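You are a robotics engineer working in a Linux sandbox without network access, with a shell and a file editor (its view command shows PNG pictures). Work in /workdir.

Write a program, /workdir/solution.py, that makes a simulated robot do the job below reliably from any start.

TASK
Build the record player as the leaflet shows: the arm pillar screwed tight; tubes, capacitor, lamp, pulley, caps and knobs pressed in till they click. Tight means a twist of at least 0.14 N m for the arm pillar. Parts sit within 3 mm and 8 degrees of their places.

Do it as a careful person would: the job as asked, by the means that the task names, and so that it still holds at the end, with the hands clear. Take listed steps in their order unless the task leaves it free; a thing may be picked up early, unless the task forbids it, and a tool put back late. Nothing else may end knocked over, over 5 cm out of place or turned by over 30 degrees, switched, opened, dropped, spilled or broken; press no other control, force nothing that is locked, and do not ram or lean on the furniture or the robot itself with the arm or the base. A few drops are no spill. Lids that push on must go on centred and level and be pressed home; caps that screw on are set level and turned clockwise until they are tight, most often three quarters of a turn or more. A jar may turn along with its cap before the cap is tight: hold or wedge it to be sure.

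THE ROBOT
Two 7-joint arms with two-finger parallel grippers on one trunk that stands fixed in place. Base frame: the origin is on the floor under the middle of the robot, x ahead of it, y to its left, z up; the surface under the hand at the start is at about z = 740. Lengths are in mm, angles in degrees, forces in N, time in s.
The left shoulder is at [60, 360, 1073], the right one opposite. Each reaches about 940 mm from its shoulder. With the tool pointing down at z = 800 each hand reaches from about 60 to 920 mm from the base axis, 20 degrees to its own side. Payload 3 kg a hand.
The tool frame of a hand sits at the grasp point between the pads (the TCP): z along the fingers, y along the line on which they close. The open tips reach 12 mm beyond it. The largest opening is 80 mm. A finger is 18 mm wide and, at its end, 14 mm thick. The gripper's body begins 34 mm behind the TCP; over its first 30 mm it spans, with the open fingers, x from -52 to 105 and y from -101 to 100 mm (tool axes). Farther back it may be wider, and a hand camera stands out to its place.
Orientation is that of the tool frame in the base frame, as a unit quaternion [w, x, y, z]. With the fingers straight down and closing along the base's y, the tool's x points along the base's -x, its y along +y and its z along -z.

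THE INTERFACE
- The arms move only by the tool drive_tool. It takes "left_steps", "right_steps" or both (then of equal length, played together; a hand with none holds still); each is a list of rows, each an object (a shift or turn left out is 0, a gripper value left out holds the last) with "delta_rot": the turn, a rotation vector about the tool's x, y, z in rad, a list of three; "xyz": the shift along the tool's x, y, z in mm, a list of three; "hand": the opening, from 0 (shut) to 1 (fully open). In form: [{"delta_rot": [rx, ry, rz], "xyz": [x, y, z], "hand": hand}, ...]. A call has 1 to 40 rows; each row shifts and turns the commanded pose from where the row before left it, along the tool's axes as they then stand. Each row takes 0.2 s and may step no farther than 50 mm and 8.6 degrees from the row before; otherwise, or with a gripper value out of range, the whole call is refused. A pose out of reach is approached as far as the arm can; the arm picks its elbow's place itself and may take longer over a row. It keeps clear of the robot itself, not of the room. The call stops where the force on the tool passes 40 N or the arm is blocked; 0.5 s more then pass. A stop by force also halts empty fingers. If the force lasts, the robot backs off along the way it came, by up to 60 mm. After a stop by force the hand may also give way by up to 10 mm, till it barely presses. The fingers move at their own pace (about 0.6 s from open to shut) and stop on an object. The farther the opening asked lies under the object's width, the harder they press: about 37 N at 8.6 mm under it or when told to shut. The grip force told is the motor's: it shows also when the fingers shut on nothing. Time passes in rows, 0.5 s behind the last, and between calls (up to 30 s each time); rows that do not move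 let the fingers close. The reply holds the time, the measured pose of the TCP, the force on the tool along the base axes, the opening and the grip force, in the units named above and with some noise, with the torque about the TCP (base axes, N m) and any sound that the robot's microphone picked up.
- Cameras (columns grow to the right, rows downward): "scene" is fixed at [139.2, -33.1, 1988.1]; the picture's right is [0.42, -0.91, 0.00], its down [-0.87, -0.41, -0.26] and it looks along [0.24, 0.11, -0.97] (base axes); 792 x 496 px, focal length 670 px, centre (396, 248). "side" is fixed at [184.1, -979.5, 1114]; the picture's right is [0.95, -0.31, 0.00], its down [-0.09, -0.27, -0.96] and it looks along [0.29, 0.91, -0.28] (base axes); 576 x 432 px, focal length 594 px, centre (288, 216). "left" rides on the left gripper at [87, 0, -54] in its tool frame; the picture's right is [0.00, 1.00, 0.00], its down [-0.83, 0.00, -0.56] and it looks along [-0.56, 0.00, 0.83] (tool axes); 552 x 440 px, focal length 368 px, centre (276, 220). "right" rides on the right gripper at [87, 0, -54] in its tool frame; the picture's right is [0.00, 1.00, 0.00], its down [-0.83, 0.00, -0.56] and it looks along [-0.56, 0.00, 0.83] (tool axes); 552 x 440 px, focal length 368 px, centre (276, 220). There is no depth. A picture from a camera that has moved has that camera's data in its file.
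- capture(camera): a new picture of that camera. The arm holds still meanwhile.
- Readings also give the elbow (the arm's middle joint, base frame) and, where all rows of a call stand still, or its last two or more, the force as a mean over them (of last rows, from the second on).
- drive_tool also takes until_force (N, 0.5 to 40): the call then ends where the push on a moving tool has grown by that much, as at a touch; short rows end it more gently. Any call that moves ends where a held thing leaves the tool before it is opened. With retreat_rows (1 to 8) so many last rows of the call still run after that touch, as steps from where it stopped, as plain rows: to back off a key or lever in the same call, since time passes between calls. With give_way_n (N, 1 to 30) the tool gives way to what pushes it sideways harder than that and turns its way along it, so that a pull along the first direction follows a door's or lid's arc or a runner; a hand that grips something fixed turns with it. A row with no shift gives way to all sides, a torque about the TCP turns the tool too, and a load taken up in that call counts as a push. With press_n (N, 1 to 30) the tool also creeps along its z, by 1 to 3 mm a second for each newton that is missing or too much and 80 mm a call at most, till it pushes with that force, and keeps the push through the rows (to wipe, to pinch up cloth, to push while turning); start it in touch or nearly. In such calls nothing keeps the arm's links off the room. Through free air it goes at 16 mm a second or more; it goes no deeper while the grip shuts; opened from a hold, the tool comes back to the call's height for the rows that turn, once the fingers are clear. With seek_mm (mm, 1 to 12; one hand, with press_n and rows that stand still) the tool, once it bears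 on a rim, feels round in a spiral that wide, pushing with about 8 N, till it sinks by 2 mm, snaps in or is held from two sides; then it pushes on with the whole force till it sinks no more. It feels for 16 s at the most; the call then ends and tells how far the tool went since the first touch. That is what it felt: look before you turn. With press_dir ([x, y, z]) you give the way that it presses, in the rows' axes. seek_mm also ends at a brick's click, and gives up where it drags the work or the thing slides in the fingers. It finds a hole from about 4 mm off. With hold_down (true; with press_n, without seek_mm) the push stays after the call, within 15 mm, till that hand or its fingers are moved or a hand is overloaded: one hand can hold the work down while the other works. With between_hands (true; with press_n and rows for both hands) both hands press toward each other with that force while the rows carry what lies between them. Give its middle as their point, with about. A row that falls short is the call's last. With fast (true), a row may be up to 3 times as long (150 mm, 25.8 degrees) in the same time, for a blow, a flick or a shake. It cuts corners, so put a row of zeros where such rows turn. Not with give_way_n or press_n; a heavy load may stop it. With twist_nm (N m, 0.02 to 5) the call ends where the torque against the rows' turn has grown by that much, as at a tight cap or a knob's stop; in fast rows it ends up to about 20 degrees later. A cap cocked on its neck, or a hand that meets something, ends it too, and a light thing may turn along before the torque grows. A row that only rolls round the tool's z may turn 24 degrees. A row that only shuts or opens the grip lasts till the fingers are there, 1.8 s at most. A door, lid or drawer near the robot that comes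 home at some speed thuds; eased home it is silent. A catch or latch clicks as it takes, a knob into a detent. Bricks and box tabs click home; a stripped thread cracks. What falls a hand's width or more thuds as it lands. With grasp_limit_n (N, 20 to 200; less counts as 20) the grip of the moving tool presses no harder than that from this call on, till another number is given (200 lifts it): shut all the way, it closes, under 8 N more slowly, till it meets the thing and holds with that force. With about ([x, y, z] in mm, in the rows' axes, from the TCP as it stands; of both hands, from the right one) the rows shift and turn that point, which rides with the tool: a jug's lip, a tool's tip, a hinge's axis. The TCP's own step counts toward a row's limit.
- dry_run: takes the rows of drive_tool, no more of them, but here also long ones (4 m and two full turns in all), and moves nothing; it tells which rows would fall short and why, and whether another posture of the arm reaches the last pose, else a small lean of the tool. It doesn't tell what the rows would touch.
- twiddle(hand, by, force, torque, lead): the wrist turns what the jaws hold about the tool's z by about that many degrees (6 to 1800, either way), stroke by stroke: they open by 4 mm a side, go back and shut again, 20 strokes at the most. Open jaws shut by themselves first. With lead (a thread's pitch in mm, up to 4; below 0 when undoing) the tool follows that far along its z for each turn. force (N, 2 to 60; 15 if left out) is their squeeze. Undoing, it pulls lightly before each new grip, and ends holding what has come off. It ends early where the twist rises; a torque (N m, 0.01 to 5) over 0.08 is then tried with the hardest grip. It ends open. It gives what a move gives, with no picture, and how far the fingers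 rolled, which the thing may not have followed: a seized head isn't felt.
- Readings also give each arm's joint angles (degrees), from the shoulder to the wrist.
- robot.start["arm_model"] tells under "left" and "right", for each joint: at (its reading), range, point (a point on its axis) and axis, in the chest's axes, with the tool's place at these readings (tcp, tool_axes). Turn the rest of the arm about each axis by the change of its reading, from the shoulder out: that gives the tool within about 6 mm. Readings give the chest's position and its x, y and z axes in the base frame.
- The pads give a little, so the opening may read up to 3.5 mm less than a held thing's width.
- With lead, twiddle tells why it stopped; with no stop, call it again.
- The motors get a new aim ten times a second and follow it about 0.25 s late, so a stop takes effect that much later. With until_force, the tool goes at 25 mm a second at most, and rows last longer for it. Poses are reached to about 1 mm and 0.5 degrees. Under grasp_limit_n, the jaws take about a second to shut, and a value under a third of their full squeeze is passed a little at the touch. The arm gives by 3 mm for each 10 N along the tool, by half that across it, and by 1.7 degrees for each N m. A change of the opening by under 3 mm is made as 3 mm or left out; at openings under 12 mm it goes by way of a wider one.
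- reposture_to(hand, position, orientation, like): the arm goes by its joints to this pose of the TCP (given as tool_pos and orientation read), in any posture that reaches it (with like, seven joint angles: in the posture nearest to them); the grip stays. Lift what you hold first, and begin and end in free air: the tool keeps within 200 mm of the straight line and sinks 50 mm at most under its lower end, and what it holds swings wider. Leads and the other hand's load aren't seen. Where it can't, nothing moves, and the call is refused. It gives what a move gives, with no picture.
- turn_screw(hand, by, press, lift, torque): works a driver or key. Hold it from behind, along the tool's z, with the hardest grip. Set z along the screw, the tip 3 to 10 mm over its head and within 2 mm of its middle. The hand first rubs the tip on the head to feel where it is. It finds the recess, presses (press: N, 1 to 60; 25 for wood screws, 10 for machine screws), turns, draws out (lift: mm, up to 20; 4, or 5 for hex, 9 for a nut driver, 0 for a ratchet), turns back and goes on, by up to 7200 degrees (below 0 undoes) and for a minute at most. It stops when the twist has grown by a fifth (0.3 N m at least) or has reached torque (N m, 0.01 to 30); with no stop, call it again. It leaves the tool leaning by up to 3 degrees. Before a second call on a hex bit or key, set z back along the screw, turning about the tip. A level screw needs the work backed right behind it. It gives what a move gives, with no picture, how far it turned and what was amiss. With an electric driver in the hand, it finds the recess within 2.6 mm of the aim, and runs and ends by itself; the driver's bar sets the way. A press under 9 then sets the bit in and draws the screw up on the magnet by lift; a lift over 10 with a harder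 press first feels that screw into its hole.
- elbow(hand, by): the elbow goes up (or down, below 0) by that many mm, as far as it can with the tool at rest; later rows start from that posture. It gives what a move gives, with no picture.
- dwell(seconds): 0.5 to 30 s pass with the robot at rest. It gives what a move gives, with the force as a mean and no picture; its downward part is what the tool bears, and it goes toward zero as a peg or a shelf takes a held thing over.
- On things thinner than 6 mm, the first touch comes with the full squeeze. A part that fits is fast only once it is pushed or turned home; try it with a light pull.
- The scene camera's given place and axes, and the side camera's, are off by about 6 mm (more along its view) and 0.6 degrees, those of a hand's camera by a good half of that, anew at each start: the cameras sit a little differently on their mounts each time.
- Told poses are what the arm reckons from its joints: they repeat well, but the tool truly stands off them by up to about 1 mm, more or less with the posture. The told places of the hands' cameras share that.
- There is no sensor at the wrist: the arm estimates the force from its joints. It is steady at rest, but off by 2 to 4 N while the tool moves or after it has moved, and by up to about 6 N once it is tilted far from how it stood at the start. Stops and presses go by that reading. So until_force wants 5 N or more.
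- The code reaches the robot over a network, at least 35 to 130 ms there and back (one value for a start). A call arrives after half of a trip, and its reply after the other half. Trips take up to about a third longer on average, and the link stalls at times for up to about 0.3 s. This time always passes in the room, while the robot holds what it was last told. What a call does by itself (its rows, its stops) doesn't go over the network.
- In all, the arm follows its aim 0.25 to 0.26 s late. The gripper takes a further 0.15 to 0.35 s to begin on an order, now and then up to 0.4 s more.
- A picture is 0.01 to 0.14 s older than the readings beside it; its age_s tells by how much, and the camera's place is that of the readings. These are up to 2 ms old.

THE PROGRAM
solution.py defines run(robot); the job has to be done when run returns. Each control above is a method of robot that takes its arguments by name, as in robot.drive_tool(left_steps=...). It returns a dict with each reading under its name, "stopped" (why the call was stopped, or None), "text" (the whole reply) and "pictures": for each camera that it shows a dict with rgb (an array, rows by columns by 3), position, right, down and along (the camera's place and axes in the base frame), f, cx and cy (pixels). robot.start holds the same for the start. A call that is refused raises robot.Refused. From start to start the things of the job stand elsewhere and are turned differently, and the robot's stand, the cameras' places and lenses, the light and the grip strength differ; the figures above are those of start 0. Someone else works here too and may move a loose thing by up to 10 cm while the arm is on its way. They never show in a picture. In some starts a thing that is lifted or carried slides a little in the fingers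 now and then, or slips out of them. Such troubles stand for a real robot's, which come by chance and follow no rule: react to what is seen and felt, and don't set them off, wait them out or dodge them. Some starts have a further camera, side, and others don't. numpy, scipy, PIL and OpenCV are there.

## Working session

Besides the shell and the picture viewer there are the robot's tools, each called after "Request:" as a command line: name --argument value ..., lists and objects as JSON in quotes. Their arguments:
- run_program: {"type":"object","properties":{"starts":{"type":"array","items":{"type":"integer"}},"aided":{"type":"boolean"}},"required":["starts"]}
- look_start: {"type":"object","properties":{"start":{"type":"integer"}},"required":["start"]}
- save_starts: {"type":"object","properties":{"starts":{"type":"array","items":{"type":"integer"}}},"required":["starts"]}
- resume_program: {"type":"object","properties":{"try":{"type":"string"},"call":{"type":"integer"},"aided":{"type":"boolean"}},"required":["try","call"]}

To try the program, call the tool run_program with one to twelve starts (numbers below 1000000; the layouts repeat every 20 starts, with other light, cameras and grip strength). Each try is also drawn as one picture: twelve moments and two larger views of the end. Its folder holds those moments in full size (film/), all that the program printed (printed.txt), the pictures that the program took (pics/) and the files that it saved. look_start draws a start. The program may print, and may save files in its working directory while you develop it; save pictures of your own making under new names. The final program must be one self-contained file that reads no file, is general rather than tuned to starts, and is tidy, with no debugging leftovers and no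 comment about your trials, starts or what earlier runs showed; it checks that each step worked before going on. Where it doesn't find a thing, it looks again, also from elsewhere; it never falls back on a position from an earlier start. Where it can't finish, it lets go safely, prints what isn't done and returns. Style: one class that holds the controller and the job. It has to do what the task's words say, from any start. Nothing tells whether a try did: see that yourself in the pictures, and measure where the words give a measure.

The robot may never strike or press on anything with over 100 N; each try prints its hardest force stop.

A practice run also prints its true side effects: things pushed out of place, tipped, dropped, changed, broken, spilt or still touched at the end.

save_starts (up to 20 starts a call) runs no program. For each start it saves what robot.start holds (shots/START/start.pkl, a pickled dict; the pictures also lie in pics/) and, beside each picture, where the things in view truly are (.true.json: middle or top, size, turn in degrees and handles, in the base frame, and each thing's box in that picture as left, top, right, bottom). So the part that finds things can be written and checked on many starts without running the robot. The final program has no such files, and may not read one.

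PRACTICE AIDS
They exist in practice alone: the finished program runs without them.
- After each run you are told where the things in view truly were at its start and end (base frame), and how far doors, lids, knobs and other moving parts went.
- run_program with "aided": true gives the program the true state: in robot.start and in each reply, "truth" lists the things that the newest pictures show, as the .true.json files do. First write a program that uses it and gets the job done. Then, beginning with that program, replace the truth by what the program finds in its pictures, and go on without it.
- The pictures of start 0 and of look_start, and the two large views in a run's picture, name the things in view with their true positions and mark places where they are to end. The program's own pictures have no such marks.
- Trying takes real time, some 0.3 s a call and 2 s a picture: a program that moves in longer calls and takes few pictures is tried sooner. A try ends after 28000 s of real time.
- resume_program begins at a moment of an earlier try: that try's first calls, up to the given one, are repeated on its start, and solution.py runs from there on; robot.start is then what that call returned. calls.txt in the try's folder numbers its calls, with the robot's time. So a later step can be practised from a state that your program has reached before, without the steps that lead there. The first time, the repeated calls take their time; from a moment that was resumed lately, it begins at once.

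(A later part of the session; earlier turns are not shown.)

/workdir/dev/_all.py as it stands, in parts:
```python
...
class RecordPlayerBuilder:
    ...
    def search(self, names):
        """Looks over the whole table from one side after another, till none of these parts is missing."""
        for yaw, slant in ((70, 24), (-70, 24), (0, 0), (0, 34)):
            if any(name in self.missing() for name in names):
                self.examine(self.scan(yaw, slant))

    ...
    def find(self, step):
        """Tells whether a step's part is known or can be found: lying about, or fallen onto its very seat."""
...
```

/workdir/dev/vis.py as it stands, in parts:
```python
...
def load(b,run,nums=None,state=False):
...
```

Request:
run_program --starts '[419,407,408,412,414,415]'

```text
start 419: the program ran to its end; ended at 2069 s after 1228 calls; force stops 0; side effects: none; picture: runs/030_start419/film.png
truly, at the start (base frame, mm): idler wheel middle [384.0, 163.0, 745.0], turned -24.0 degrees; platter bearing middle [385.0, 388.0, 750.0], turned -118.0 degrees; platter middle [607.0, 414.0, 760.0], turned 31.0 degrees; output transformer middle [745.0, 50.0, 760.0], turned -83.0 degrees; arm rest middle [630.0, -290.0, 762.0], turned -164.0 degrees; tone arm middle [520.0, -172.0, 753.0], turned -65.0 degrees; counterweight middle [700.0, -156.0, 747.0], turned -30.0 degrees; motor pulley middle [454.0, 402.0, 749.0], turned 5.0 degrees; spindle cap middle [757.0, 245.0, 748.0], turned -5.0 degrees; amplifier tube middle [416.0, 259.0, 755.0], turned -65.0 degrees; amplifier tube middle [432.0, 317.0, 755.0], turned -54.0 degrees; capacitor middle [370.0, -6.0, 756.0], turned -40.0 degrees; pilot lamp middle [436.0, -381.0, 749.0], turned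 131.0 degrees; arm pillar middle [767.0, -164.0, 753.0], turned -154.0 degrees; pivot cap middle [564.0, -395.0, 748.0], turned -51.0 degrees; control knob middle [381.0, -256.0, 749.0], turned 69.0 degrees
truly, at the end (base frame, mm): idler wheel middle [551.0, 108.0, 811.0], turned 26.0 degrees; platter bearing middle [551.0, 168.0, 812.0], turned 152.0 degrees; platter middle [551.0, 169.0, 827.0], turned 1.0 degrees; output transformer middle [667.0, 72.0, 822.0], turned 90.0 degrees; arm rest middle [525.0, -22.0, 824.0], turned -90.0 degrees; tone arm middle [578.0, -22.0, 851.0], turned -91.0 degrees; counterweight middle [677.0, -22.0, 854.0], turned -71.0 degrees; motor pulley middle [572.0, 128.0, 811.0], turned -77.0 degrees; spindle cap middle [551.0, 168.0, 855.0], turned -25.0 degrees; amplifier tube middle [671.0, 240.0, 839.0], turned 63.0 degrees; amplifier tube middle [671.0, 190.0, 839.0], turned 27.0 degrees; capacitor middle [671.0, 137.0, 830.0], turned -60.0 degrees; pilot lamp middle [611.0, 40.0, 814.0], turned -75.0 degrees; arm pillar middle [637.0, -22.0, 832.0], turned -86.0 degrees; pivot cap middle [637.0, -22.0, 859.0], turned -35.0 degrees; control knob middle [475.0, 40.0, 811.0], turned 140.0 degrees
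speed knob: the speed knob slipped out of the fingers
pivot cap: the pivot cap slipped out of the fingers
All 18 parts are fitted; the arm pillar was tightened to 0.25 N m.

start 407: the program ran to its end; ended at 2591 s after 1467 calls; force stops 0; side effects: none; picture: runs/030_start407/film.png
truly, at the start (base frame, mm): idler wheel middle [295.0, 194.0, 745.0], turned -179.0 degrees; platter bearing middle [285.0, 245.0, 750.0], turned -25.0 degrees; platter middle [548.0, 283.0, 760.0], turned -93.0 degrees; output transformer middle [281.0, -92.0, 760.0], turned 11.0 degrees; arm rest middle [567.0, -371.0, 762.0], turned 47.0 degrees; tone arm middle [500.0, -213.0, 753.0], turned -97.0 degrees; counterweight middle [477.0, -503.0, 747.0], turned 46.0 degrees; motor pulley middle [310.0, 139.0, 749.0], turned -36.0 degrees; spindle cap middle [421.0, 422.0, 748.0], turned -50.0 degrees; amplifier tube middle [378.0, 237.0, 755.0], turned 153.0 degrees; amplifier tube middle [256.0, 318.0, 755.0], turned 12.0 degrees; capacitor middle [406.0, -438.0, 756.0], turned 43.0 degrees; pilot lamp middle [484.0, -415.0, 749.0], turned -73.0 degrees; arm pillar middle [429.0, -306.0, 753.0], turned -157.0 degrees; pivot cap middle [632.0, -288.0, 748.0], turned 148.0 degrees; control knob middle [270.0, -1.0, 749.0], turned 84.0 degrees
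truly, at the end (base frame, mm): idler wheel middle [451.0, 8.0, 811.0], turned 141.0 degrees; platter bearing middle [451.0, 68.0, 812.0], turned -42.0 degrees; platter middle [451.0, 68.0, 827.0], turned -124.0 degrees; output transformer middle [567.0, -28.0, 822.0], turned -90.0 degrees; arm rest middle [425.0, -122.0, 824.0], turned 90.0 degrees; tone arm middle [478.0, -122.0, 851.0], turned -90.0 degrees; counterweight middle [577.0, -123.0, 854.0], turned 97.0 degrees; motor pulley middle [472.0, 28.0, 811.0], turned 169.0 degrees; spindle cap middle [451.0, 68.0, 855.0], turned -110.0 degrees; amplifier tube middle [571.0, 140.0, 839.0], turned 130.0 degrees; amplifier tube middle [571.0, 90.0, 839.0], turned 40.0 degrees; capacitor middle [571.0, 36.0, 830.0], turned -50.0 degrees; pilot lamp middle [511.0, -60.0, 814.0], turned -40.0 degrees; arm pillar middle [537.0, -122.0, 832.0], turned 179.0 degrees; pivot cap middle [537.0, -122.0, 859.0], turned -166.0 degrees; control knob middle [375.0, -60.0, 811.0], turned 56.0 degrees
arm pillar: the arm pillar slipped out of the fingers
arm pillar: there is no way to take the arm pillar
arm pillar: the arm pillar slipped out of the fingers
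tone arm: the tone arm slipped out of the fingers
All 18 parts are fitted; the arm pillar was tightened to 0.25 N m.

start 408: the program ran to its end; ended at 2361 s after 1335 calls; force stops 1, the hardest at 40 N; side effects: none; picture: runs/030_start408/film.png
truly, at the start (base frame, mm): idler wheel middle [410.0, 283.0, 745.0], turned -57.0 degrees; platter bearing middle [458.0, 514.0, 750.0], turned 75.0 degrees; platter middle [677.0, 297.0, 760.0], turned -86.0 degrees; output transformer middle [676.0, -425.0, 760.0], turned -103.0 degrees; arm rest middle [547.0, -285.0, 762.0], turned -67.0 degrees; tone arm middle [542.0, -218.0, 753.0], turned -98.0 degrees; counterweight middle [535.0, -336.0, 747.0], turned -175.0 degrees; motor pulley middle [431.0, 424.0, 749.0], turned 174.0 degrees; spindle cap middle [487.0, 314.0, 748.0], turned -167.0 degrees; amplifier tube middle [346.0, 408.0, 754.0], turned -97.0 degrees; amplifier tube middle [546.0, 320.0, 755.0], turned -94.0 degrees; capacitor middle [839.0, -424.0, 756.0], turned 109.0 degrees; pilot lamp middle [490.0, -513.0, 749.0], turned -67.0 degrees; arm pillar middle [701.0, -221.0, 753.0], turned -89.0 degrees; pivot cap middle [498.0, -445.0, 748.0], turned -174.0 degrees; control knob middle [401.0, 44.0, 749.0], turned -20.0 degrees
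truly, at the end (base frame, mm): idler wheel middle [550.0, 9.0, 811.0], turned -117.0 degrees; platter bearing middle [550.0, 70.0, 812.0], turned 16.0 degrees; platter middle [550.0, 70.0, 827.0], turned -105.0 degrees; output transformer middle [666.0, -27.0, 822.0], turned -90.0 degrees; arm rest middle [524.0, -120.0, 824.0], turned -90.0 degrees; tone arm middle [577.0, -120.0, 851.0], turned -91.0 degrees; counterweight middle [675.0, -121.0, 854.0], turned -146.0 degrees; motor pulley middle [571.0, 30.0, 811.0], turned 87.0 degrees; spindle cap middle [550.0, 70.0, 855.0], turned 73.0 degrees; amplifier tube middle [670.0, 142.0, 839.0], turned 35.0 degrees; amplifier tube middle [670.0, 92.0, 839.0], turned 80.0 degrees; capacitor middle [671.0, 36.0, 831.0], turned -157.0 degrees; pilot lamp middle [610.0, -58.0, 814.0], turned -44.0 degrees; arm pillar middle [636.0, -120.0, 832.0], turned -129.0 degrees; pivot cap middle [636.0, -120.0, 859.0], turned -126.0 degrees; control knob middle [474.0, -58.0, 811.0], turned -129.0 degrees
capacitor: the capacitor isn't where it was
arm pillar: the fingers met something beside the arm pillar
arm pillar: the arm pillar slipped out of the fingers
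arm pillar: the arm pillar slipped out of the fingers
tone arm: the tone arm slipped out of the fingers
All 18 parts are fitted; the arm pillar was tightened to 0.25 N m.

start 412: the program ran to its end; ended at 1901 s after 1104 calls; force stops 0; side effects: none; picture: runs/030_start412/film.png
truly, at the start (base frame, mm): idler wheel middle [620.0, 370.0, 745.0], turned 78.0 degrees; platter bearing middle [426.0, 152.0, 750.0], turned 122.0 degrees; platter middle [576.0, 204.0, 760.0], turned 177.0 degrees; output transformer middle [471.0, -537.0, 760.0], turned -179.0 degrees; arm rest middle [371.0, -505.0, 762.0], turned -97.0 degrees; tone arm middle [469.0, -316.0, 753.0], turned 93.0 degrees; counterweight middle [561.0, -475.0, 747.0], turned -134.0 degrees; motor pulley middle [406.0, 7.0, 749.0], turned 154.0 degrees; spindle cap middle [440.0, 257.0, 748.0], turned -24.0 degrees; amplifier tube middle [492.0, 363.0, 755.0], turned 115.0 degrees; amplifier tube middle [544.0, 362.0, 755.0], turned 91.0 degrees; capacitor middle [743.0, -425.0, 756.0], turned -126.0 degrees; pilot lamp middle [430.0, -438.0, 749.0], turned -17.0 degrees; arm pillar middle [762.0, -319.0, 753.0], turned -59.0 degrees; pivot cap middle [626.0, -403.0, 748.0], turned -170.0 degrees; control knob middle [396.0, -76.0, 749.0], turned -41.0 degrees
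truly, at the end (base frame, mm): platter middle [552.0, -32.0, 827.0], turned 105.0 degrees; output transformer middle [667.0, -129.0, 822.0], turned 91.0 degrees; arm rest middle [525.0, -222.0, 824.0], turned 90.0 degrees; tone arm middle [577.0, -222.0, 851.0], turned -90.0 degrees; counterweight middle [676.0, -222.0, 854.0], turned -94.0 degrees; spindle cap middle [551.0, -32.0, 855.0], turned -44.0 degrees; amplifier tube middle [671.0, -10.0, 839.0], turned 50.0 degrees; amplifier tube middle [671.0, 40.0, 839.0], turned 50.0 degrees; capacitor middle [670.0, -65.0, 831.0], turned -51.0 degrees; pilot lamp middle [611.0, -160.0, 814.0], turned -66.0 degrees; arm pillar middle [637.0, -222.0, 832.0], turned -27.0 degrees; pivot cap middle [637.0, -222.0, 859.0], turned -141.0 degrees; control knob middle [475.0, -160.0, 811.0], turned -171.0 degrees; control knob middle [519.0, -160.0, 811.0], turned -134.0 degrees; speed knob middle [565.0, -160.0, 811.0], turned -43.0 degrees
All 18 parts are fitted; the arm pillar was tightened to 0.25 N m.

start 414: the program ran to its end; ended at 1857 s after 1111 calls; force stops 0; side effects: none; picture: runs/030_start414/film.png
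truly, at the start (base frame, mm): idler wheel middle [555.0, 347.0, 745.0], turned 37.0 degrees; platter bearing middle [758.0, 342.0, 750.0], turned 48.0 degrees; platter middle [728.0, 198.0, 760.0], turned -94.0 degrees; output transformer middle [759.0, -353.0, 760.0], turned 68.0 degrees; arm rest middle [731.0, -610.0, 762.0], turned 156.0 degrees; tone arm middle [838.0, -440.0, 753.0], turned 6.0 degrees; counterweight middle [699.0, -329.0, 747.0], turned 40.0 degrees; motor pulley middle [518.0, 62.0, 749.0], turned -42.0 degrees; spindle cap middle [572.0, 192.0, 748.0], turned -93.0 degrees; amplifier tube middle [508.0, 143.0, 755.0], turned -65.0 degrees; amplifier tube middle [675.0, 372.0, 755.0], turned -4.0 degrees; capacitor middle [510.0, -222.0, 756.0], turned 103.0 degrees; pilot lamp middle [466.0, -408.0, 749.0], turned 46.0 degrees; arm pillar middle [556.0, -316.0, 753.0], turned -80.0 degrees; pivot cap middle [640.0, -380.0, 748.0], turned -129.0 degrees; control knob middle [544.0, -427.0, 749.0], turned -146.0 degrees
truly, at the end (base frame, mm): idler wheel middle [652.0, -92.0, 811.0], turned -73.0 degrees; platter bearing middle [651.0, -32.0, 812.0], turned -153.0 degrees; platter middle [651.0, -32.0, 827.0], turned -115.0 degrees; output transformer middle [768.0, -128.0, 822.0], turned 90.0 degrees; arm rest middle [625.0, -222.0, 824.0], turned -90.0 degrees; tone arm middle [678.0, -222.0, 851.0], turned -90.0 degrees; counterweight middle [777.0, -222.0, 854.0], turned -39.0 degrees; motor pulley middle [672.0, -72.0, 811.0], turned 98.0 degrees; spindle cap middle [651.0, -32.0, 855.0], turned -112.0 degrees; amplifier tube middle [771.0, 40.0, 839.0], turned 80.0 degrees; amplifier tube middle [771.0, -10.0, 839.0], turned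 80.0 degrees; capacitor middle [771.0, -66.0, 831.0], turned -142.0 degrees; pilot lamp middle [711.0, -160.0, 814.0], turned -89.0 degrees; arm pillar middle [737.0, -222.0, 832.0], turned -55.0 degrees; pivot cap middle [737.0, -222.0, 859.0], turned -140.0 degrees; control knob middle [575.0, -160.0, 811.0], turned -105.0 degrees
All 18 parts are fitted; the arm pillar was tightened to 0.25 N m.

start 415: the program ran to its end; ended at 1991 s after 1198 calls; force stops 0; side effects: none; picture: runs/030_start415/film.png
truly, at the start (base frame, mm): idler wheel middle [453.0, 223.0, 745.0], turned 30.0 degrees; platter bearing middle [394.0, 264.0, 750.0], turned 112.0 degrees; platter middle [699.0, 424.0, 760.0], turned -86.0 degrees; output transformer middle [501.0, -438.0, 760.0], turned 142.0 degrees; arm rest middle [404.0, -147.0, 762.0], turned -151.0 degrees; tone arm middle [548.0, -213.0, 753.0], turned -95.0 degrees; counterweight middle [701.0, -502.0, 747.0], turned -58.0 degrees; motor pulley middle [366.0, 219.0, 749.0], turned 25.0 degrees; spindle cap middle [637.0, 233.0, 748.0], turned 122.0 degrees; amplifier tube middle [538.0, 436.0, 755.0], turned 23.0 degrees; amplifier tube middle [558.0, 229.0, 755.0], turned 36.0 degrees; capacitor middle [561.0, -288.0, 756.0], turned -25.0 degrees; pilot lamp middle [400.0, -311.0, 749.0], turned 59.0 degrees; arm pillar middle [681.0, -370.0, 753.0], turned 113.0 degrees; pivot cap middle [412.0, -89.0, 748.0], turned -33.0 degrees; control knob middle [388.0, -396.0, 749.0], turned 86.0 degrees
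truly, at the end (base frame, mm): idler wheel middle [551.0, 7.0, 811.0], turned -10.0 degrees; platter bearing middle [551.0, 68.0, 812.0], turned 31.0 degrees; platter middle [551.0, 68.0, 827.0], turned -116.0 degrees; output transformer middle [667.0, -29.0, 822.0], turned 90.0 degrees; arm rest middle [525.0, -122.0, 824.0], turned -90.0 degrees; tone arm middle [578.0, -122.0, 851.0], turned -90.0 degrees; counterweight middle [676.0, -122.0, 854.0], turned -38.0 degrees; motor pulley middle [572.0, 28.0, 811.0], turned -14.0 degrees; spindle cap middle [551.0, 68.0, 855.0], turned 112.0 degrees; amplifier tube middle [671.0, 90.0, 839.0], turned 60.0 degrees; amplifier tube middle [671.0, 140.0, 839.0], turned 49.0 degrees; capacitor middle [671.0, 37.0, 831.0], turned -78.0 degrees; pilot lamp middle [611.0, -60.0, 814.0], turned -28.0 degrees; arm pillar middle [637.0, -122.0, 832.0], turned -27.0 degrees; pivot cap middle [637.0, -122.0, 859.0], turned -32.0 degrees; control knob middle [475.0, -60.0, 811.0], turned -86.0 degrees
capacitor: the capacitor slipped out of the fingers
pivot cap: the pivot cap slipped out of the fingers
All 18 parts are fitted; the arm pillar was tightened to 0.25 N m.
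```

```bash
cd /workdir; cmp solution.py dev/final_029.py && echo "solution.py is the validated build"; grep -n "capacitor" runs/028_start313/log.txt | cut -c1-260 | head -40; ls runs/030_start408 runs/030_start408/film; ls shots | head -30; python - <<'EOF'
import json,glob
f=sorted(glob.glob('/workdir/shots/0/pics/*scene.true.json'))
print(f); print(open(f[0]).read()[:1800])
EOF
```

```text
solution.py is the validated build
11:[34 124 157s/313w76c] found capacitor [ 580.6 -470.4  756.6] [-1.   0.2  0. ] 0.6 [ -72.2 -465.4  -46. ] False 
107:[60 398 595s/833w132c] PLAN capacitor right 8.23 pitch 60.0 [ 7.  0. 42.] 31.6 [3. 8.] seat
108:[61 404 609s/842w133c] recheck capacitor 0.65 0.73 [ 3.2  0.6 -0.3] -0.31 1
109:[62 407 616s/846w133c] recheck capacitor 0.58 0.72 [-1.  -0.   0.4] 0.39 1
runs/030_start408:
calls.txt
film
film.png
pics
printed.txt
solution.py

runs/030_start408/film:
00_0s.png
01_49s.png
02_96s.png
03_158s.png
04_313s.png
05_491s.png
06_801s.png
07_1006s.png
08_1253s.png
09_1546s.png
10_1948s.png
11_2361s.png
0
1
10
11
12
13
14
15
16
17
18
19
2
3
4
5
6
7
8
9
['/workdir/shots/0/pics/000_scene.true.json']
{"time_s": 0.0, "things": [{"name": "idler wheel", "centre": [317.0, 572.0, 745.0], "size": [41.0, 41.0, 11.0], "yaw": -54.0, "tilt": 0, "foot_top_z": [740.0, 751.0]}, {"name": "platter bearing", "centre": [353.0, 457.0, 750.0], "size": [22.0, 22.0, 21.0], "yaw": -75.0, "tilt": 0, "foot_top_z": [740.0, 761.0], "box": [203, 210, 217, 224]}, {"name": "platter", "centre": [630.0, 482.0, 760.0], "size": [175.0, 175.0, 40.0], "yaw": 54.0, "tilt": 0, "foot_top_z": [740.0, 780.0], "box": [276, 55, 308, 90]}, {"name": "output transformer", "centre": [434.0, -296.0, 760.0], "size": [40.0, 34.0, 40.0], "yaw": 157.0, "tilt": 0, "foot_top_z": [740.0, 780.0], "box":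 [575, 328, 605, 355]}, {"name": "arm rest", "centre": [645.0, -321.0, 762.0], "size": [26.0, 14.0, 44.0], "yaw": -128.0, "tilt": 0, "foot_top_z": [740.0, 784.0], "box": [634, 234, 654, 252]}, {"name": "tone arm", "centre": [575.0, -212.0, 753.0], "size": [24.0, 218.0, 26.0], "yaw": -92.0, "tilt": 0, "foot_top_z": [740.0, 766.0], "box": [575, 207, 598, 255]}, {"name": "counterweight", "centre": [624.0, -410.0, 747.0], "size": [24.0, 24.0, 15.0], "yaw": 156.0, "tilt": 0, "foot_top_z": [740.0, 755.0], "box": [674, 269, 689, 283]}, {"name": "motor pulley", "centre": [357.0, 310.0, 749.0], "size": [16.0, 16.0, 18.0], "yaw": 47.0, "tilt": 0, "foot_top_z": [740.0, 758.0], "box": [274, 241, 284, 251]}, {"name": "spindle cap", "centre": [409.0, 346.0, 748.0], "size": [32.0, 32.0, 16.0], "yaw": 93.0, "tilt": 0, "foot_top_z": [740.0, 756.0], "box": [266, 206, 283, 224]}, {"name": "amplifier tube", "centre": [408.0, 563.0, 755.0], "size": [31.0, 31.0, 73.0], "yaw": 145.0, "tilt": 94, "foot_top_z": [737.0, 773.0]}, {"name": "amplifier tube", "centre": [306.0, 213.0, 755.0], "size": [31.0, 31.0, 73.0], "yaw": -56.0, "tilt": 94, "foot_
```

View /workdir/runs/030_start408/film.png

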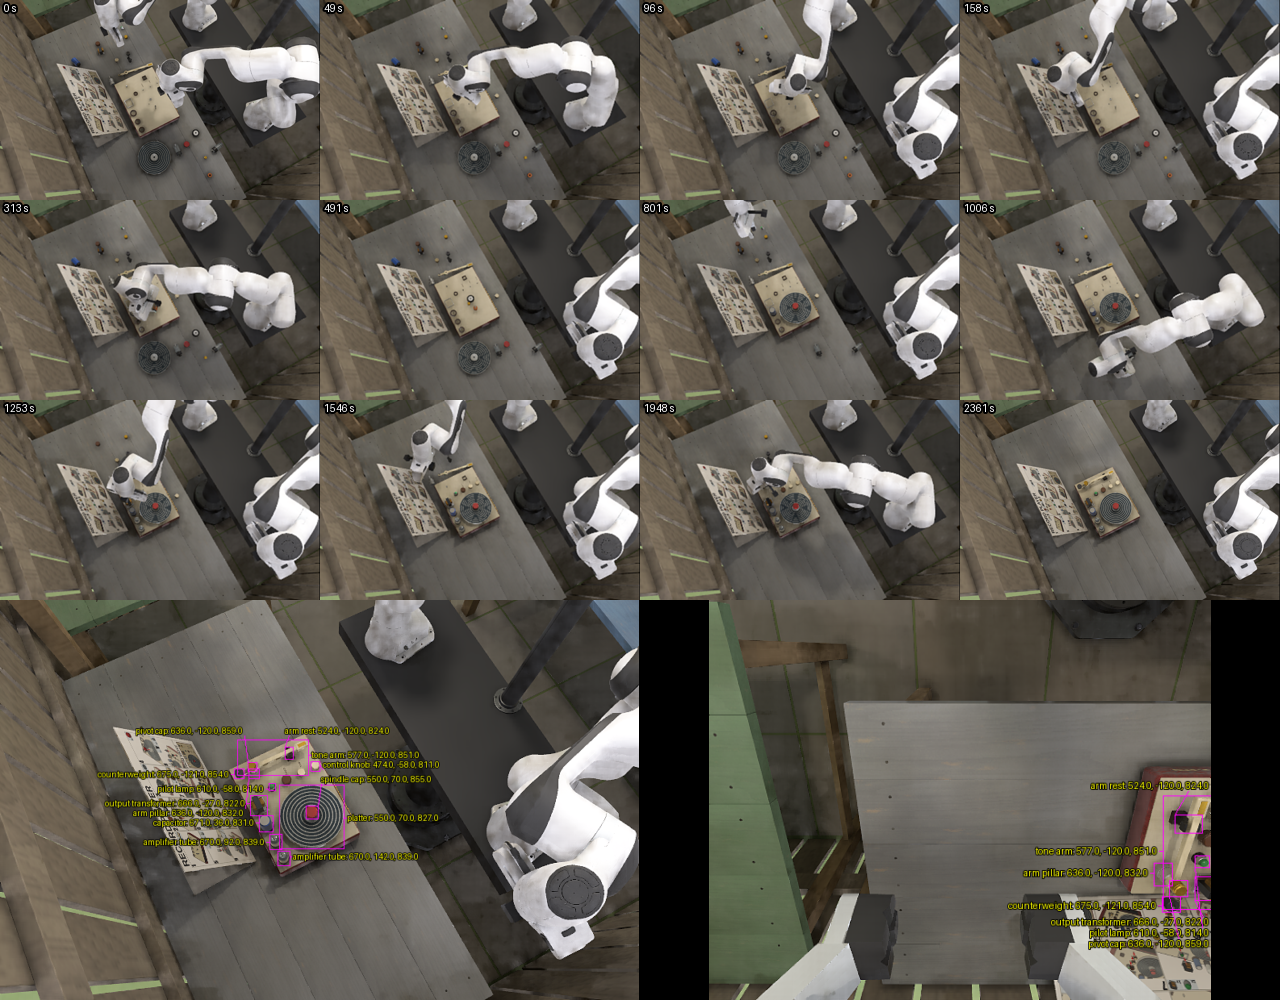

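```bash
cd /workdir; cat dev/hooks.py | cut -c1-220; sed -n 107,122p runs/028_start313/log.txt | cut -c1-240; ls runs/028_start313 | head -20
```

```text
    def keep(self, arm, reply, tag=''):
        import pickle, inspect
        self.n_shots = getattr(self, 'n_shots', 0) + 1
        names = [f.function for f in inspect.stack()[2:6]]
        tag = tag or '_'.join([n for n in names if n not in ('look_from', 'look', 'look_at', '<listcomp>')][:2])
        pack = lambda t: t and dict(name=t.name, p=t.p.copy(), R=t.R.copy())
        d = dict(reply['pictures'][arm.side], cam=arm.side, width=arm.width, camera=dict(vars(arm.camera)), tool=(arm.p, arm.R), q=arm.q, table=self.table,
                 load=pack(arm.load), things=[pack(t) for t in self.things()], built=len(self.built), tag=tag, truth=reply.get('truth'))
        pickle.dump(d, open(f'shot_{self.n_shots:03d}_{tag}.pkl', 'wb'))
        if 'recover' in tag and self.missing() and reply.get('truth') and getattr(self, 'told', None) is not self.mishap:
            for t in reply['truth']:
                if any(n in t['name'] and t['name'] != 'platter bearing' or n == t['name'].split()[-1] for n in self.missing()):
                    self.told = self.mishap; self.log('   truth', t['name'], np.array(t['centre']) - self.deck.p, 'tilt', t.get('tilt'), 'yaw', t['yaw'])
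        if self.n_shots == 1:
            pickle.dump({k: v for k, v in self.robot.start.items()}, open('start.pkl', 'wb'))

    def log(self, *a):
        import time
        np.set_printoptions(precision=1, suppress=True, linewidth=200)
        with open('log.txt', 'a') as f:
            print(f'[{getattr(self, "n_shots", 0)} {getattr(self, "n_shots", 0) + getattr(self, "n_calls", 0)} {getattr(self, "clock", 0):.0f}s/{time.time() - T0:.0f}w{time.process_time():.0f}c]', *[round(float(x), 2) if

    def note(self, arm, tag, reply):
        lines = [l for l in reply['text'].splitlines() if not l.startswith(('left_', 'right_', 'time', 'chest', 'stops so')) and 'stopped in row' not in l and 'changed by' not in l and 'joints allow' not in l]
        at = (self.carried(arm).p if arm.load else arm.p) - self.focus.p
        self.log('   ', tag, at, 'F', arm.force, 'w', arm.width, *lines)

    def watch(self, control, arguments, reply):
        self.n_calls = getattr(self, 'n_calls', 0) + 1
        self.clock, self.last = reply['time'], reply
        if __import__('time').time() - T0 > CAP:
            self.log('CAP'); raise SystemExit('time cap')
        heard = [l for l in reply['text'].splitlines() if l.startswith('heard')]
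        if heard and 'snap' not in heard[0] or reply['stopped'] and 'until_force' not in arguments and control != 'twiddle':
            self.log('   !', control, reply['stopped'], *heard, [k for k in arguments if 'steps' not in k])

    def final_look(self):
        if self.deck:
            for yaw in (0, 90, -90):
                self.look_at(self.deck.p + [0, 0, 20], 300, yaw, 34)


T0, CAP, Trouble = __import__('time').time(), 5400, RuntimeError
[60 398 595s/833w132c] PLAN capacitor right 8.23 pitch 60.0 [ 7.  0. 42.] 31.6 [3. 8.] seat
[61 404 609s/842w133c] recheck capacitor 0.65 0.73 [ 3.2  0.6 -0.3] -0.31 1
[62 407 616s/846w133c] recheck capacitor 0.58 0.72 [-1.  -0.   0.4] 0.39 1
[62 419 629s/854w133c] at grasp [-0.6 -0.  -0.8] [-0.2 -0.1  0.1]
[62 420 630s/855w133c] grip 30.3 31.6 [1.7 1.9 1.7]
[62 420 630s/857w134c]    way 7 49 28.87 [ 42.4  54.6  65.6  78.2  90.5  87.5 106.2 119.7 127.3 129.8 130.2 129.1 130.2]
[62 422 636s/863w134c]    carry 10 [-1.7 -0.3  1.6  0.  -0.2 -0.7 -0.7] 0.75
[62 423 638s/866w134c]    carry 10 [-3.2 -0.3  3.3 -0.1 -0.1 -0.8 -0.6] 0.95
[62 424 641s/869w134c]    carry 10 [-2.1  0.   2.1 -0.  -0.1 -0.5 -0.3] 0.68
[62 425 644s/872w134c]    carry 9 [ 1.  -0.  -1.2  0.1  0.6  0.2 -0.3] 0.78
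[62 426 646s/876w134c]    carry 9 [ 5.   0.4 -7.5 -0.5  5.3  3.4 -0.5] 0.45
[63 429 648s/882w135c] seat 0.87 [-0.2  1.   0.1]
[63 438 658s/906w135c]     down 1.0 True [-0.7  0.5  6. ] F [ 3.4  1.8 -0.1] w 30.3
[63 439 670s/936w135c]    ! drive_tool stopped in row 1 (right hand): it sank and bears again, or is held from two sides; the commanded pose is now the measured one heard: snap ['press_n', 'press_dir', 'seek_mm']
[63 439 670s/936w135c]     press 12 [-0.2 -0.8  0.4] F [ 4.8  1.7 -1. ] w 30.3 the right tool went since the first touch: [-1.1, -1.2, -5.7] heard: snap
[63 440 671s/938w135c]     after [-0.2 -0.8  0.4] F [ 5.   1.6 -1.7] w 30.3
calls.txt
film
film.png
log.txt
pics
printed.txt
shot_001_survey_get_bearings.pkl
shot_002_survey_get_bearings.pkl
shot_003_survey_get_bearings.pkl
shot_004_survey_get_bearings.pkl
shot_005_survey_get_bearings.pkl
shot_006_survey_get_bearings.pkl
shot_007_survey_get_bearings.pkl
shot_008_survey_get_bearings.pkl
shot_009_calibrate_get_bearings.pkl
shot_010_calibrate_get_bearings.pkl
shot_011_calibrate_get_bearings.pkl
shot_012_calibrate_get_bearings.pkl
shot_013_calibrate_get_bearings.pkl
shot_014_calibrate_get_bearings.pkl
```

```bash
cd /workdir; cat > dev/t.py <<'EOF'
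import glob,pickle,numpy as np,re
np.set_printoptions(precision=1,suppress=True,linewidth=200)
for run in sorted(glob.glob('/workdir/runs/02[0-8]_*')):
    shots=sorted(glob.glob(run+'/shot_*.pkl'))
    cap=tube=None
    for s in shots[::-1][:25]:
        d=pickle.load(open(s,'rb'))
        if not d.get('truth'): continue
        c=[t for t in d['truth'] if t['name']=='capacitor']; u=[t for t in d['truth'] if t['name']=='amplifier tube']
        if c and len(u)==2 and c[0]['centre'][2]>825:
            cap=c[0]; tube=min(u,key=lambda t:t['centre'][1]); break
    if cap:
        log=open(run+'/log.txt').read()
        plans=re.findall(r'PLAN capacitor (.*seat)',log)
        i=log.rfind('PLAN capacitor'); seg=log[i:]; seg=seg[:seg.find('PLAN tube')]
        downs=[l.split(']',1)[1].strip()[:60] for l in seg.splitlines() if ' down ' in l or ' after ' in l]
        print(run[-12:],np.array(cap['centre'])-np.array(tube['centre'])+[0,54,0],'tilt',cap.get('tilt'),[t.get('tilt') for t in u],plans[-1][:48], 'SEEK' if 'seek_mm' in seg else '', downs[-1:])
EOF
python dev/t.py
```

```text
s/022_start7 [ 1.  0. -9.] tilt 1 [0, 0] right 3.17 pitch -40.0 [-2.5  0.  29.5] 31.6 [8. SEEK ['after [ 0.9 -0.   0.3] F [0.3 0.9 7.1] w 30.9']
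026_start202 [-1.  1. -8.] tilt 3 [0, 0] right 3.58 pitch -55.0 [-2.5  0.  29.5] 31.6 [8. SEEK ['after [-2.3  3.3  1.8] F [-3.7  3.3 15.1] w 30.8']
026_start207 [-8.  1. -5.] tilt 19 [0, 94] right 3.22 pitch -40.0 [-5.  0. 32.] 31.6 [6. 8. SEEK ['after [-5.3  2.2  3.4] F [-8.6  2.1 13.5] w 31.6']
027_start221 [ 1.  2. -8.] tilt 4 [0, 0] right 3.29 pitch -45.0 [-2.5  0.  47. ] 31.6 [8. SEEK ['after [-0.4  4.4  0.5] F [-1.   2.7  8.5] w 31.1']
027_start224 [ 0. -2. -8.] tilt 3 [0, 0] right 5.19 pitch 60.0 [ 5.  0. 42.] 31.6 [8. 8.] SEEK ['after [-0.9 -1.5 -0.4] F [-1.6  1.7 12.1] w 30.2']
027_start226 [ 0. -2. -8.] tilt 3 [0, 0] right 4.25 pitch -60.0 [-5.   0.  24.5] 31.6 [8. SEEK ['after [-1.1 -0.5  0.6] F [0.9 1.5 9.1] w 31.0']
027_start229 [ 0.  0. -9.] tilt 0 [0, 0] right 2.92 pitch -40.0 [-2.5  0.  37. ] 31.6 [8.  ['after [ 0.   0.  -0.3] F [ 0.   2.4 10.1] w 31.0']
027_start231 [ 1.  0. -9.] tilt 0 [0, 0] left 0.29 pitch 5.0 [ 0.   0.  29.5] 31.6 [8. 8. SEEK ['after [ 1.2 -0.6 -0.5] F [-2.5 -0.7 12.2] w 31.1']
027_start234 [ 0.  0. -9.] tilt 0 [0, 0] right 4.41 pitch -40.0 [-2.5  0.  32. ] 31.6 [8. SEEK ['after [-1.1  1.  -0.6] F [2.4 2.8 8. ] w 31.2']
028_start301 [ 0.  0. -9.] tilt 0 [0, 0] right 2.76 pitch -45.0 [-2.5  0.  29.5] 31.6 [8.  ['after [-1.   1.1 -2. ] F [-2.5  2.8 10.6] w 31.2']
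028_start303 [ 1.  0. -9.] tilt 0 [0, 0] left 6.86 pitch 65.0 [ 5.  0. 32.] 31.6 [3. 6.]  SEEK ['after [ 0.2 -0.1 -0.6] F [ 1.2 -0.5 14.8] w 30.4']
028_start304 [ 0.  0. -8.] tilt 2 [0, 0] right 5.2 pitch 60.0 [ 5.  0. 42.] 31.6 [8. 8.]  SEEK ['after [-0.5 -0.7 -0.2] F [1.2 0.5 9.8] w 30.1']
028_start313 [-1. -1. -8.] tilt 3 [0, 0] right 8.23 pitch 60.0 [ 7.  0. 42.] 31.6 [3. 8.] SEEK ['after [-0.2 -0.8  0.4] F [ 5.   1.6 -1.7] w 30.3']
028_start316 [ 1. -2. -8.] tilt 4 [0, 0] right 6.0 pitch -65.0 [-5.   0.  29.5] 31.6 [8.  SEEK ['after [ 1.1 -0.7  0.2] F [ 2.3  6.2 12.6] w 30.3']
028_start317 [ 0.  0. -9.] tilt 0 [0, 0] right 2.48 pitch -45.0 [-2.5  0.  29.5] 31.6 [8. SEEK ['after [-1.1  1.6 -2. ] F [-2.4  2.3  9.5] w 31.0']
```

```bash
cd /workdir; grep -n -A26 "PLAN capacitor" runs/026_start207/log.txt | grep -v carry | cut -c1-250 | head -70; tail -5 runs/026_start207/log.txt | cut -c1-250; cat runs/026_start207/printed.txt | tail
```

```text
182:[139 714 1378s/1971w883c] PLAN capacitor right 3.49 pitch -45.0 [-2.5  0.  29.5] 31.6 [8. 8.] seat
183-[140 720 1390s/1980w884c] recheck capacitor 0.47 0.53 [-1.7 -1.6  0. ] -2.25 2
184-[141 723 1398s/1985w884c] recheck capacitor 0.63 0.75 [-48.4 -44.4  -0.7] -177.86 1
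185:[141 725 1401s/1988w886c] PLAN capacitor right 2.68 pitch -50.0 [-2.5  0.  29.5] 31.6 [8. 8.] seat
186-[142 731 1410s/1995w887c] recheck capacitor 0.5 0.57 [49.8 45.3  0. ] 179.31 2
187:[142 731 1410s/1998w890c] PLAN capacitor right 3.52 pitch -45.0 [-2.5  0.  29.5] 31.6 [8. 8.] seat
188-[143 736 1420s/2006w891c] recheck capacitor 0.53 0.59 [-1.8 -0.8  0. ] -0.6 2
189-[144 739 1428s/2011w891c] recheck capacitor 0.65 0.69 [ 1.1  1.4 -0.9] 1.25 1
190-[144 743 1435s/2015w891c] at grasp [-0.1  0.5  0.5] [-0.1  0.2 -0.3]
191-[144 744 1436s/2017w891c] grip 31.2 31.6 [ 0.8  1.2 -0.3]
192-[144 744 1436s/2018w893c]    way 6 53 29.46 [ 37.2  40.4  60.3  74.9  76.9  96.1 103.4 114.6 118.7 130.4 124.  131.5 127.7 117.6]
194-[144 747 1444s/2026w893c] DROP capacitor [ -64.3 -264.7   15.6]
195-[144 749 1446s/2028w893c] TROUBLE capacitor dropped the capacitor 
196-[145 755 1454s/2034w893c]    truth capacitor [ -11.6 -252.6  -45.8] tilt 90 yaw 38.0
197-[148 765 1466s/2043w894c] deck 0.86 0.86 [-0.1  0.8  0. ] -0.07
198-[148 765 1466s/2044w895c] refuted arm pillar [ 456.6 -294.9  753.1] 0.08 0.08
199-[148 765 1466s/2044w895c] refuted lamp [ 480.2 -402.1  748.8] 0.06 0.07
200-[148 765 1466s/2093w943c] found lamp [ 588.8 -376.2  748.8] [ 0.4 -0.9  0. ] 0.65 [ 118.4 -387.6  -53. ] False
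201-[148 765 1466s/2093w943c] found arm pillar [ 485.6 -469.5  753.1] [-1.  -0.3  0. ] 0.57 [ -17.8 -478.6  -48.7] False
202-[148 765 1466s/2093w943c] found capacitor [ 445.7 -229.6  755.8] [ 0.6 -0.8  0. ] 0.46 [ -11.7 -253.   -46. ] False
203-[148 765 1466s/2093w943c] stock 4 missing []
204-[150 771 1502s/2123w955c] found capacitor [ 446.1 -228.   749.3] [ 0.6 -0.8  0.1] 0.47 [ -11.2 -251.2  -50.9] False
205-[150 771 1502s/2123w955c] stock 2 missing []
206:[150 771 1502s/2125w957c] PLAN capacitor right 3.22 pitch -40.0 [-5.  0. 32.] 31.6 [6. 8.] seat
207-[151 775 1520s/2134w958c] recheck capacitor 0.62 0.71 [-0.6 -2.6  0. ] 1.07 1
208-[152 778 1527s/2138w958c] recheck capacitor 0.6 0.67 [-0.9  1.7  0.6] -0.58 1
209-[152 790 1540s/2146w958c] at grasp [0.5 0.1 0.2] [ 0.2 -0.1 -0.2]
210-[152 791 1542s/2147w958c] grip 32.0 31.6 [-3.3  1.1  0.3]
211-[152 791 1542s/2149w959c]    way 6 44 27.4 [ 45.6  74.9 103.2 112.3 117.5 130.4 135.9 126.9 132.9 135.3 132.9]
216-[153 804 1563s/2171w960c] seat 0.58 [-0.1  0.6  0.5]
217-[153 813 1574s/2186w960c]     down 1.0 True [-0.3  1.   6.5] F [-3.9  2.4  1. ] w 32.0
218-[153 814 1584s/2201w960c]    ! drive_tool stopped in row 1 (right hand): it sank and bears again, or is held from two sides; the commanded pose is now the measured one ['press_n', 'press_dir', 'seek_mm']
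219-[153 814 1584s/2201w960c]     press 12 [-5.4  2.2  3.9] F [-4.2  0.6  2.1] w 31.6 the right tool went since the first touch: [-4.6, 1.5, -2.8]
220-[153 815 1586s/2204w960c]     press 12 [-5.3  2.1  3.9] F [-8.  -1.9 12.8] w 31.6
221-[153 816 1589s/2208w960c]     press 18 [-5.3  2.1  3.9] F [-9.8 -3.  17.4] w 31.6
222-[153 817 1592s/2211w960c]     press 24 [-5.3  2.2  3.7] F [-9.6 -2.5 23.1] w 31.6
223-[153 818 1594s/2215w960c]     press 30 [-5.3  2.1  3.6] F [-11.3  -3.6  27.6] w 31.6
224-[153 819 1595s/2217w960c]     after [-5.3  2.2  3.4] F [-8.6  2.1 13.5] w 31.6
225-[158 838 1618s/2238w962c] inspect capacitor 0.13 0.28 h 0.37 aside 2.56 askew 0.23 6
226-[158 838 1618s/2238w962c] TROUBLE capacitor the capacitor isn't on its seat 
227-[159 842 1624s/2241w962c]    truth capacitor [88.4 35.4 32.2] tilt 18 yaw -172.0
228-[162 855 1640s/2252w962c] deck 0.81 0.81 [0.3 1.1 0. ] -0.01
229-[162 855 1640s/2269w977c] stock 4 missing ['capacitor']
230-[164 863 1665s/2283w978c] refuted tube [409.8 221.5 757.1] 0.28 0.5
231-[164 863 1665s/2348w1034c] found tube [450.2 284.4 757.1] [ 0.7 -0.7 -0.1] 0.45 [  2.4 259.1 -47.2] False
232-[164 863 1665s/2348w1034c] stock 2 missing ['capacitor']
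[348 2000 3710s/4425w1845c]    refused left [ 43.3  33.9   2.1  88.4 -12.7  62.3 -89.4] [  71.5   40.8   -0.    85.4   -7.3   45.5 -143.8] 2
[348 2001 3712s/4426w1845c]    refused left [  55.6   37.4    3.3   86.9  -11.5   54.  -115.9] [  71.5   40.8   -0.    85.4   -7.3   45.5 -143.8] 1
[348 2002 3713s/4427w1845c]    refused left [  61.8   39.2    4.    86.1  -11.7   49.9 -128.4] [  71.5   40.8   -0.    85.4   -7.3   45.5 -143.8] 0
[348 2002 3713s/4427w1845c] TROUBLE speed knob it found no way there; nothing moved 
[348 2002 3713s/4427w1845c] GAVE UP speed knob the speed knob won't go into its place
speed knob: it found no way there; nothing moved
speed knob: it found no way there; nothing moved
speed knob: it found no way there; nothing moved
speed knob: it found no way there; nothing moved
speed knob: it found no way there; nothing moved
speed knob: it found no way there; nothing moved
speed knob: it found no way there; nothing moved
speed knob: it found no way there; nothing moved
GAVE UP speed knob the speed knob won't go into its place
All 18 parts are fitted; the arm pillar was tightened to 0.25 N m.
```

```bash
cd /workdir; cat > dev/t.py <<'EOF'
import glob,re
for run in sorted(glob.glob('/workdir/runs/02[678]_*')):
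    log=open(run+'/log.txt').read()
    segs=log.split('PLAN ')[1:]
    for seg in segs:
        head=seg.split('\n')[0]
        if head.startswith(('capacitor','tube')) and head.endswith('seat') and ' down ' in seg:
            L=[re.sub(r'\s+',' ',l.split(']',1)[1]).strip() for l in seg.splitlines()[1:] if (' down ' in l or ' press ' in l or ' after ' in l)]
            L=[re.sub(r'the (left|right) tool went since the first touch:','went',re.sub(r' w \d+\.\d','',l)) for l in L]
            if head.startswith('capacitor') or run.split('/')[-1].startswith('028'):
                print(run[-8:],head[:4],re.search(r'pitch (\S+)',head)[1],'|',' | '.join(L[:-1])[:250])
EOF
python dev/t.py
```

```text
start202 capa -55.0 | down 1.0 True [-1.6 0.8 7.1] F [-4.5 0.3 -0.1] | press 12 [-2.3 3.2 4.2] F [-1.2 2.7 -1.1] went [-1.0, 2.5, -2.7] | press 12 [-2.3 3.2 4.2] F [-5.5 0.1 10.9] | press 18 [-2.2 3.2 4.1] F [-8.3 -1.9 17.5] | press 24 [-2.4 3.5 1.8] F [-7.5 -2.5 22.8] he
start205 capa -45.0 | down 1.0 True [-0.4 -0.2 3.8] F [0. 0. 2.2] | press 12 [-0.4 -0.2 3.3] F [-2.8 0.6 11. ] | press 18 [-0.3 -0.3 -1.6] F [-5. 1.8 17.4] heard: snap
start207 capa -40.0 | down 1.0 True [-0.3 1. 6.5] F [-3.9 2.4 1. ] | press 12 [-5.4 2.2 3.9] F [-4.2 0.6 2.1] went [-4.6, 1.5, -2.8] | press 12 [-5.3 2.1 3.9] F [-8. -1.9 12.8] | press 18 [-5.3 2.1 3.9] F [-9.8 -3. 17.4] | press 24 [-5.3 2.2 3.7] F [-9.6 -2.5 23.1] | pres
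start221 capa -45.0 | down 1.0 True [-0.2 0.1 5.8] F [-0.1 -0.5 0. ] | press 12 [-0.2 4.1 2.9] F [-0.7 -1.1 1. ] went [0.8, 4.1, -2.6] | press 12 [-0.1 4.1 2.9] F [-3.8 -2.2 12.3] | press 18 [-0.3 4.3 0.4] F [-6.1 -2.6 16.4] heard: snap
start224 capa 60.0 | down 1.0 True [-0.8 0.8 5.8] F [-1.5 0. 2.1] | press 12 [-1. -1.7 2.7] F [-2. 1.3 1.9] went [-0.7, -2.8, -2.8] | press 12 [-0.9 -1.7 2.6] F [-5.3 -0.8 10.8] | press 18 [-0.9 -1.5 -0.4] F [-4. -0.9 15.7] heard: snap
start226 capa -60.0 | down 1.0 True [-1.4 1.1 5.8] F [-2.3 -2.3 2.3] | press 12 [-1.2 -1.2 3.3] F [-1.3 -1.8 2.7] went [-0.1, -2.9, -2.8] | press 12 [-1.2 -1.1 3.3] F [-3.8 -3.4 10.8] | press 18 [-1. -0.5 0.6] F [-5.3 -4. 18.3] heard: snap
start229 capa -40.0 | down 1.0 False [0. 0.7 5.8] F [-1.3 -2.1 5.8] | down 5.0 False [0. 0.7 5.4] F [-0.9 -0.8 7. ] | down -2.0 True [-0.1 0.2 2.5] F [ 1.1 -2.2 -0.5] | press 12 [-0.2 0.1 2.3] F [-3.4 -1.4 10.2] | press 18 [ 0.1 0. -0.4] F [-4.5 -1.5 16.9] heard: snap
start231 capa 70.0 | down 1.0 True [0.8 0. 7.5] F [-1.4 -2.7 6.1] | press 12 [-1.7 -1.3 7.6] F [-0.4 -2. 6.1] went [-3.2, -1.5, -0.2]
start231 capa 5.0 | down 1.0 True [ 0.2 -0.4 5.4] F [ 0. -0.8 5.2] | press 12 [ 0.4 -0.4 3.6] F [ 0.8 -3.2 2.1] went [0.4, 0.1, -1.8] | press 12 [ 0.4 -0.4 3.6] F [-3.6 -0.9 11.4] | press 18 [ 1.2 -0.7 -0.5] F [-4.4 -1. 17.4] heard: snap
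start234 capa -40.0 | down 1.0 True [-1. 0.7 5. ] F [-1. 0. 0.] | press 12 [-1. 0.8 2.5] F [0.7 0.2 0.9] went [0.0, 0.2, -2.1] | press 12 [-1. 0.9 2.4] F [-4.9 -1.7 10.6] | press 18 [-1. 1. -0.6] F [-8.1 -3. 18.5] heard: snap
start301 capa -45.0 | down 1.0 False [-0.9 0.4 3.3] F [-2.6 -0.7 6.2] | down -2.0 True [-0.9 0.7 1.9] F [-0.5 0.6 0.3] | press 12 [-0.9 0.7 1.9] F [-5.1 -1.7 11.1] | press 18 [-0.9 1.2 -2. ] F [-6.1 -0.6 16.7] heard: snap
start301 tube -50.0 | down 2.0 False [-0.3 0.3 2.6] F [-0.3 -2.8 2.8] | down -2.0 False [0.2 0.1 1.2] F [-1.7 -0.9 8.7] | press 12 [0.3 0.1 1.1] F [-0.9 -3.1 10. ] | press 18 [ 0.5 -0. 0.9] F [-2.5 -2.8 18. ] | press 24 [-0. -0.2 -0.1] F [-7.5 -0.9 22.8] heard: snap
start301 tube -50.0 | down 2.0 False [-0.4 -0.6 1.9] F [-0.7 -1.1 3.2] | down -2.0 True [ 0.2 -0.9 1.2] F [-2. -0.8 4.1] | press 12 [ 0.2 -0.9 1. ] F [-3. -2. 10.2] | press 18 [-0.5 -1.3 -0. ] F [-7.7 -0.2 18.2] heard: snap
start303 capa 65.0 | down 1.0 True [-0.3 -0.2 5. ] F [ 2. -1. 3.7] | press 12 [ 0.1 -0.1 1.8] F [1. 0.5 3.7] went [0.6, -0.4, -3.2] | press 12 [ 0.1 -0.2 1.8] F [-1.3 2.1 12.9] | press 18 [ 0.2 -0.2 1.7] F [-2.5 3.2 17.3] | press 24 [ 0.2 -0.2 -0.5] F [-4.5 5. 22.4] hear
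start303 tube -50.0 | down 2.0 False [-0. -0.3 1.8] F [-0.2 0.4 3.1] | down -2.0 True [-0.1 -0.3 1.4] F [0.2 0.4 3.9] | press 12 [ 0.2 -0.1 1. ] F [-2.4 0.1 11.9] | press 18 [ 0.3 -0.2 0.9] F [-2.7 0.6 18.4] | press 24 [-0.3 -0. -0. ] F [-8.9 5.2 24.9] heard: snap
start303 tube -50.0 | down 2.0 False [-0.8 -0.2 2.4] F [0.9 0.2 3.1] | down -2.0 True [-0.5 -0.5 1.1] F [0.5 0.2 4.2] | press 12 [-0.2 -0.6 0.9] F [-1.9 0.3 11.4] | press 18 [-0.2 -0.8 0.7] F [-4.1 1.9 19.2] | press 24 [-0.9 -0.9 -0.5] F [-4.1 -0.3 21.9] heard: snap
start304 capa 60.0 | down 1.0 True [-0.7 0.6 6.1] F [-1.1 -1.3 0.7] | press 12 [-0.7 -0.9 1.2] F [ 1.2 -3. 0.1] went [0.1, -1.2, -4.4] | press 12 [-0.6 -1. 1.1] F [-2.7 -5.2 10.9] | press 18 [-0.4 -0.7 -0.2] F [-5.1 -5.5 16.4] heard: snap
start304 tube -50.0 | down 2.0 False [ 0.1 -0.5 1.9] F [-0.3 -1.2 1.6] | down -2.0 False [ 0.4 -0.1 0.5] F [-1. 0.1 7. ] | press 12 [0.6 0.1 0.5] F [-1.7 -0.8 10.7] | press 18 [-0. -0.1 -0.2] F [-6.1 1. 19.1] heard: snap
start304 tube -50.0 | down 2.0 False [-0.2 0.1 2.2] F [0.3 0.7 0.7] | down -2.0 True [ 0.3 -0.2 1.7] F [-1.1 -0.4 2.1] | press 12 [ 0.5 -0.2 1.2] F [-4.8 0.4 12.2] | press 18 [ 0.6 -0.1 1. ] F [-5.2 0.3 17.5] | press 24 [-0.2 -0.4 0.4] F [-7.1 1.2 24.1] heard: snap
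start313 capa 60.0 | down 1.0 True [-0.7 0.5 6. ] F [ 3.4 1.8 -0.1] | press 12 [-0.2 -0.8 0.4] F [ 4.8 1.7 -1. ] went [-1.1, -1.2, -5.7] heard: snap
start313 tube -65.0 | down 2.0 False [0.1 0.1 1.3] F [-1.1 0.9 -0.5] | down -2.0 False [0.5 0.1 0.9] F [-1.7 1.2 4.5] | press 12 [0.8 0. 1.2] F [-2.9 2. 12.1] | press 18 [0.5 0.1 0.3] F [-9. 4. 18.6] heard: snap
start313 tube -50.0 | down 2.0 False [-0.1 0.1 2. ] F [-0.4 -1.4 -1.2] | down -2.0 False [0.3 0. 1.1] F [-1.2 -0.4 5.8] | press 12 [0.5 0.2 0.9] F [-4.1 0.8 12.9] | press 18 [-0.2 0.3 -0.1] F [-8.1 0.4 18.7] heard: snap
start316 capa -65.0 | down 1.0 True [-0.3 0.2 5.5] F [1.7 2.5 0.9] | press 12 [ 0.8 -1.2 2.6] F [1.3 1.4 2.9] went [0.8, -2.2, -2.5] | press 12 [ 0.8 -1.1 2.7] F [-1.6 -0.2 10.9] | press 18 [ 0.9 -1.1 2.6] F [-3. -1. 17.6] | press 24 [ 1.1 -0.6 0.2] F [-4.9 1.2 24.2] hear
start316 tube -50.0 | down 2.0 False [-0.2 -0.2 2.4] F [-2. 0.8 0.5] | down -2.0 True [ 0.3 -0.2 2.4] F [-1.7 0.9 0.2] | press 12 [ 0.6 -0.2 1.8] F [-3.5 2.5 13.2] | press 18 [-0.1 -0.1 1.2] F [-8.8 4.3 18. ] heard: snap
start316 tube -50.0 | down 2.0 False [-0.2 -0.1 2.8] F [-1.9 1.4 -0.2] | down -2.0 True [ 0.5 -0.1 1. ] F [-1.2 2. 1.3] | press 12 [ 0.7 -0.4 0.8] F [-2.2 2.7 11.1] | press 18 [ 0.2 -0.2 0.1] F [-5.8 4.2 17.7] heard: snap
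start317 capa -45.0 | down 1.0 True [-1.5 0.3 4.3] F [-3.4 -0.6 0.9] | press 12 [-1.5 1.1 1.1] F [-2.2 0.1 -0.6] went [-0.2, 1.0, -2.6] | press 12 [-1.5 1.1 1.1] F [-6.8 -2.8 12.1] | press 18 [-1.2 1.6 -2.1] F [-6.3 -2.2 17.2] heard: snap
start317 tube -50.0 | down 2.0 False [-0.2 -0.2 2.2] F [-0.7 -1.9 0.5] | down -2.0 False [ 0.1 -0.4 1.2] F [-2.6 1.4 6.6] | press 12 [ 0.2 -0.4 1.1] F [-4.3 1.8 11.7] | press 18 [-0.6 -0.5 0.1] F [-7.4 3.3 16.1] heard: snap
start317 tube -50.0 | down 2.0 False [-0.6 -0.2 2.2] F [-2. -0.1 -0.5] | down -2.0 False [-0.1 -0.4 0.8] F [-0.6 1.3 3.9] | press 12 [ 0.1 -0.6 0.6] F [-1.4 0.5 11.6] | press 18 [-0.6 -0.9 -0.4] F [-9.8 -1.4 18.4] heard: snap
```

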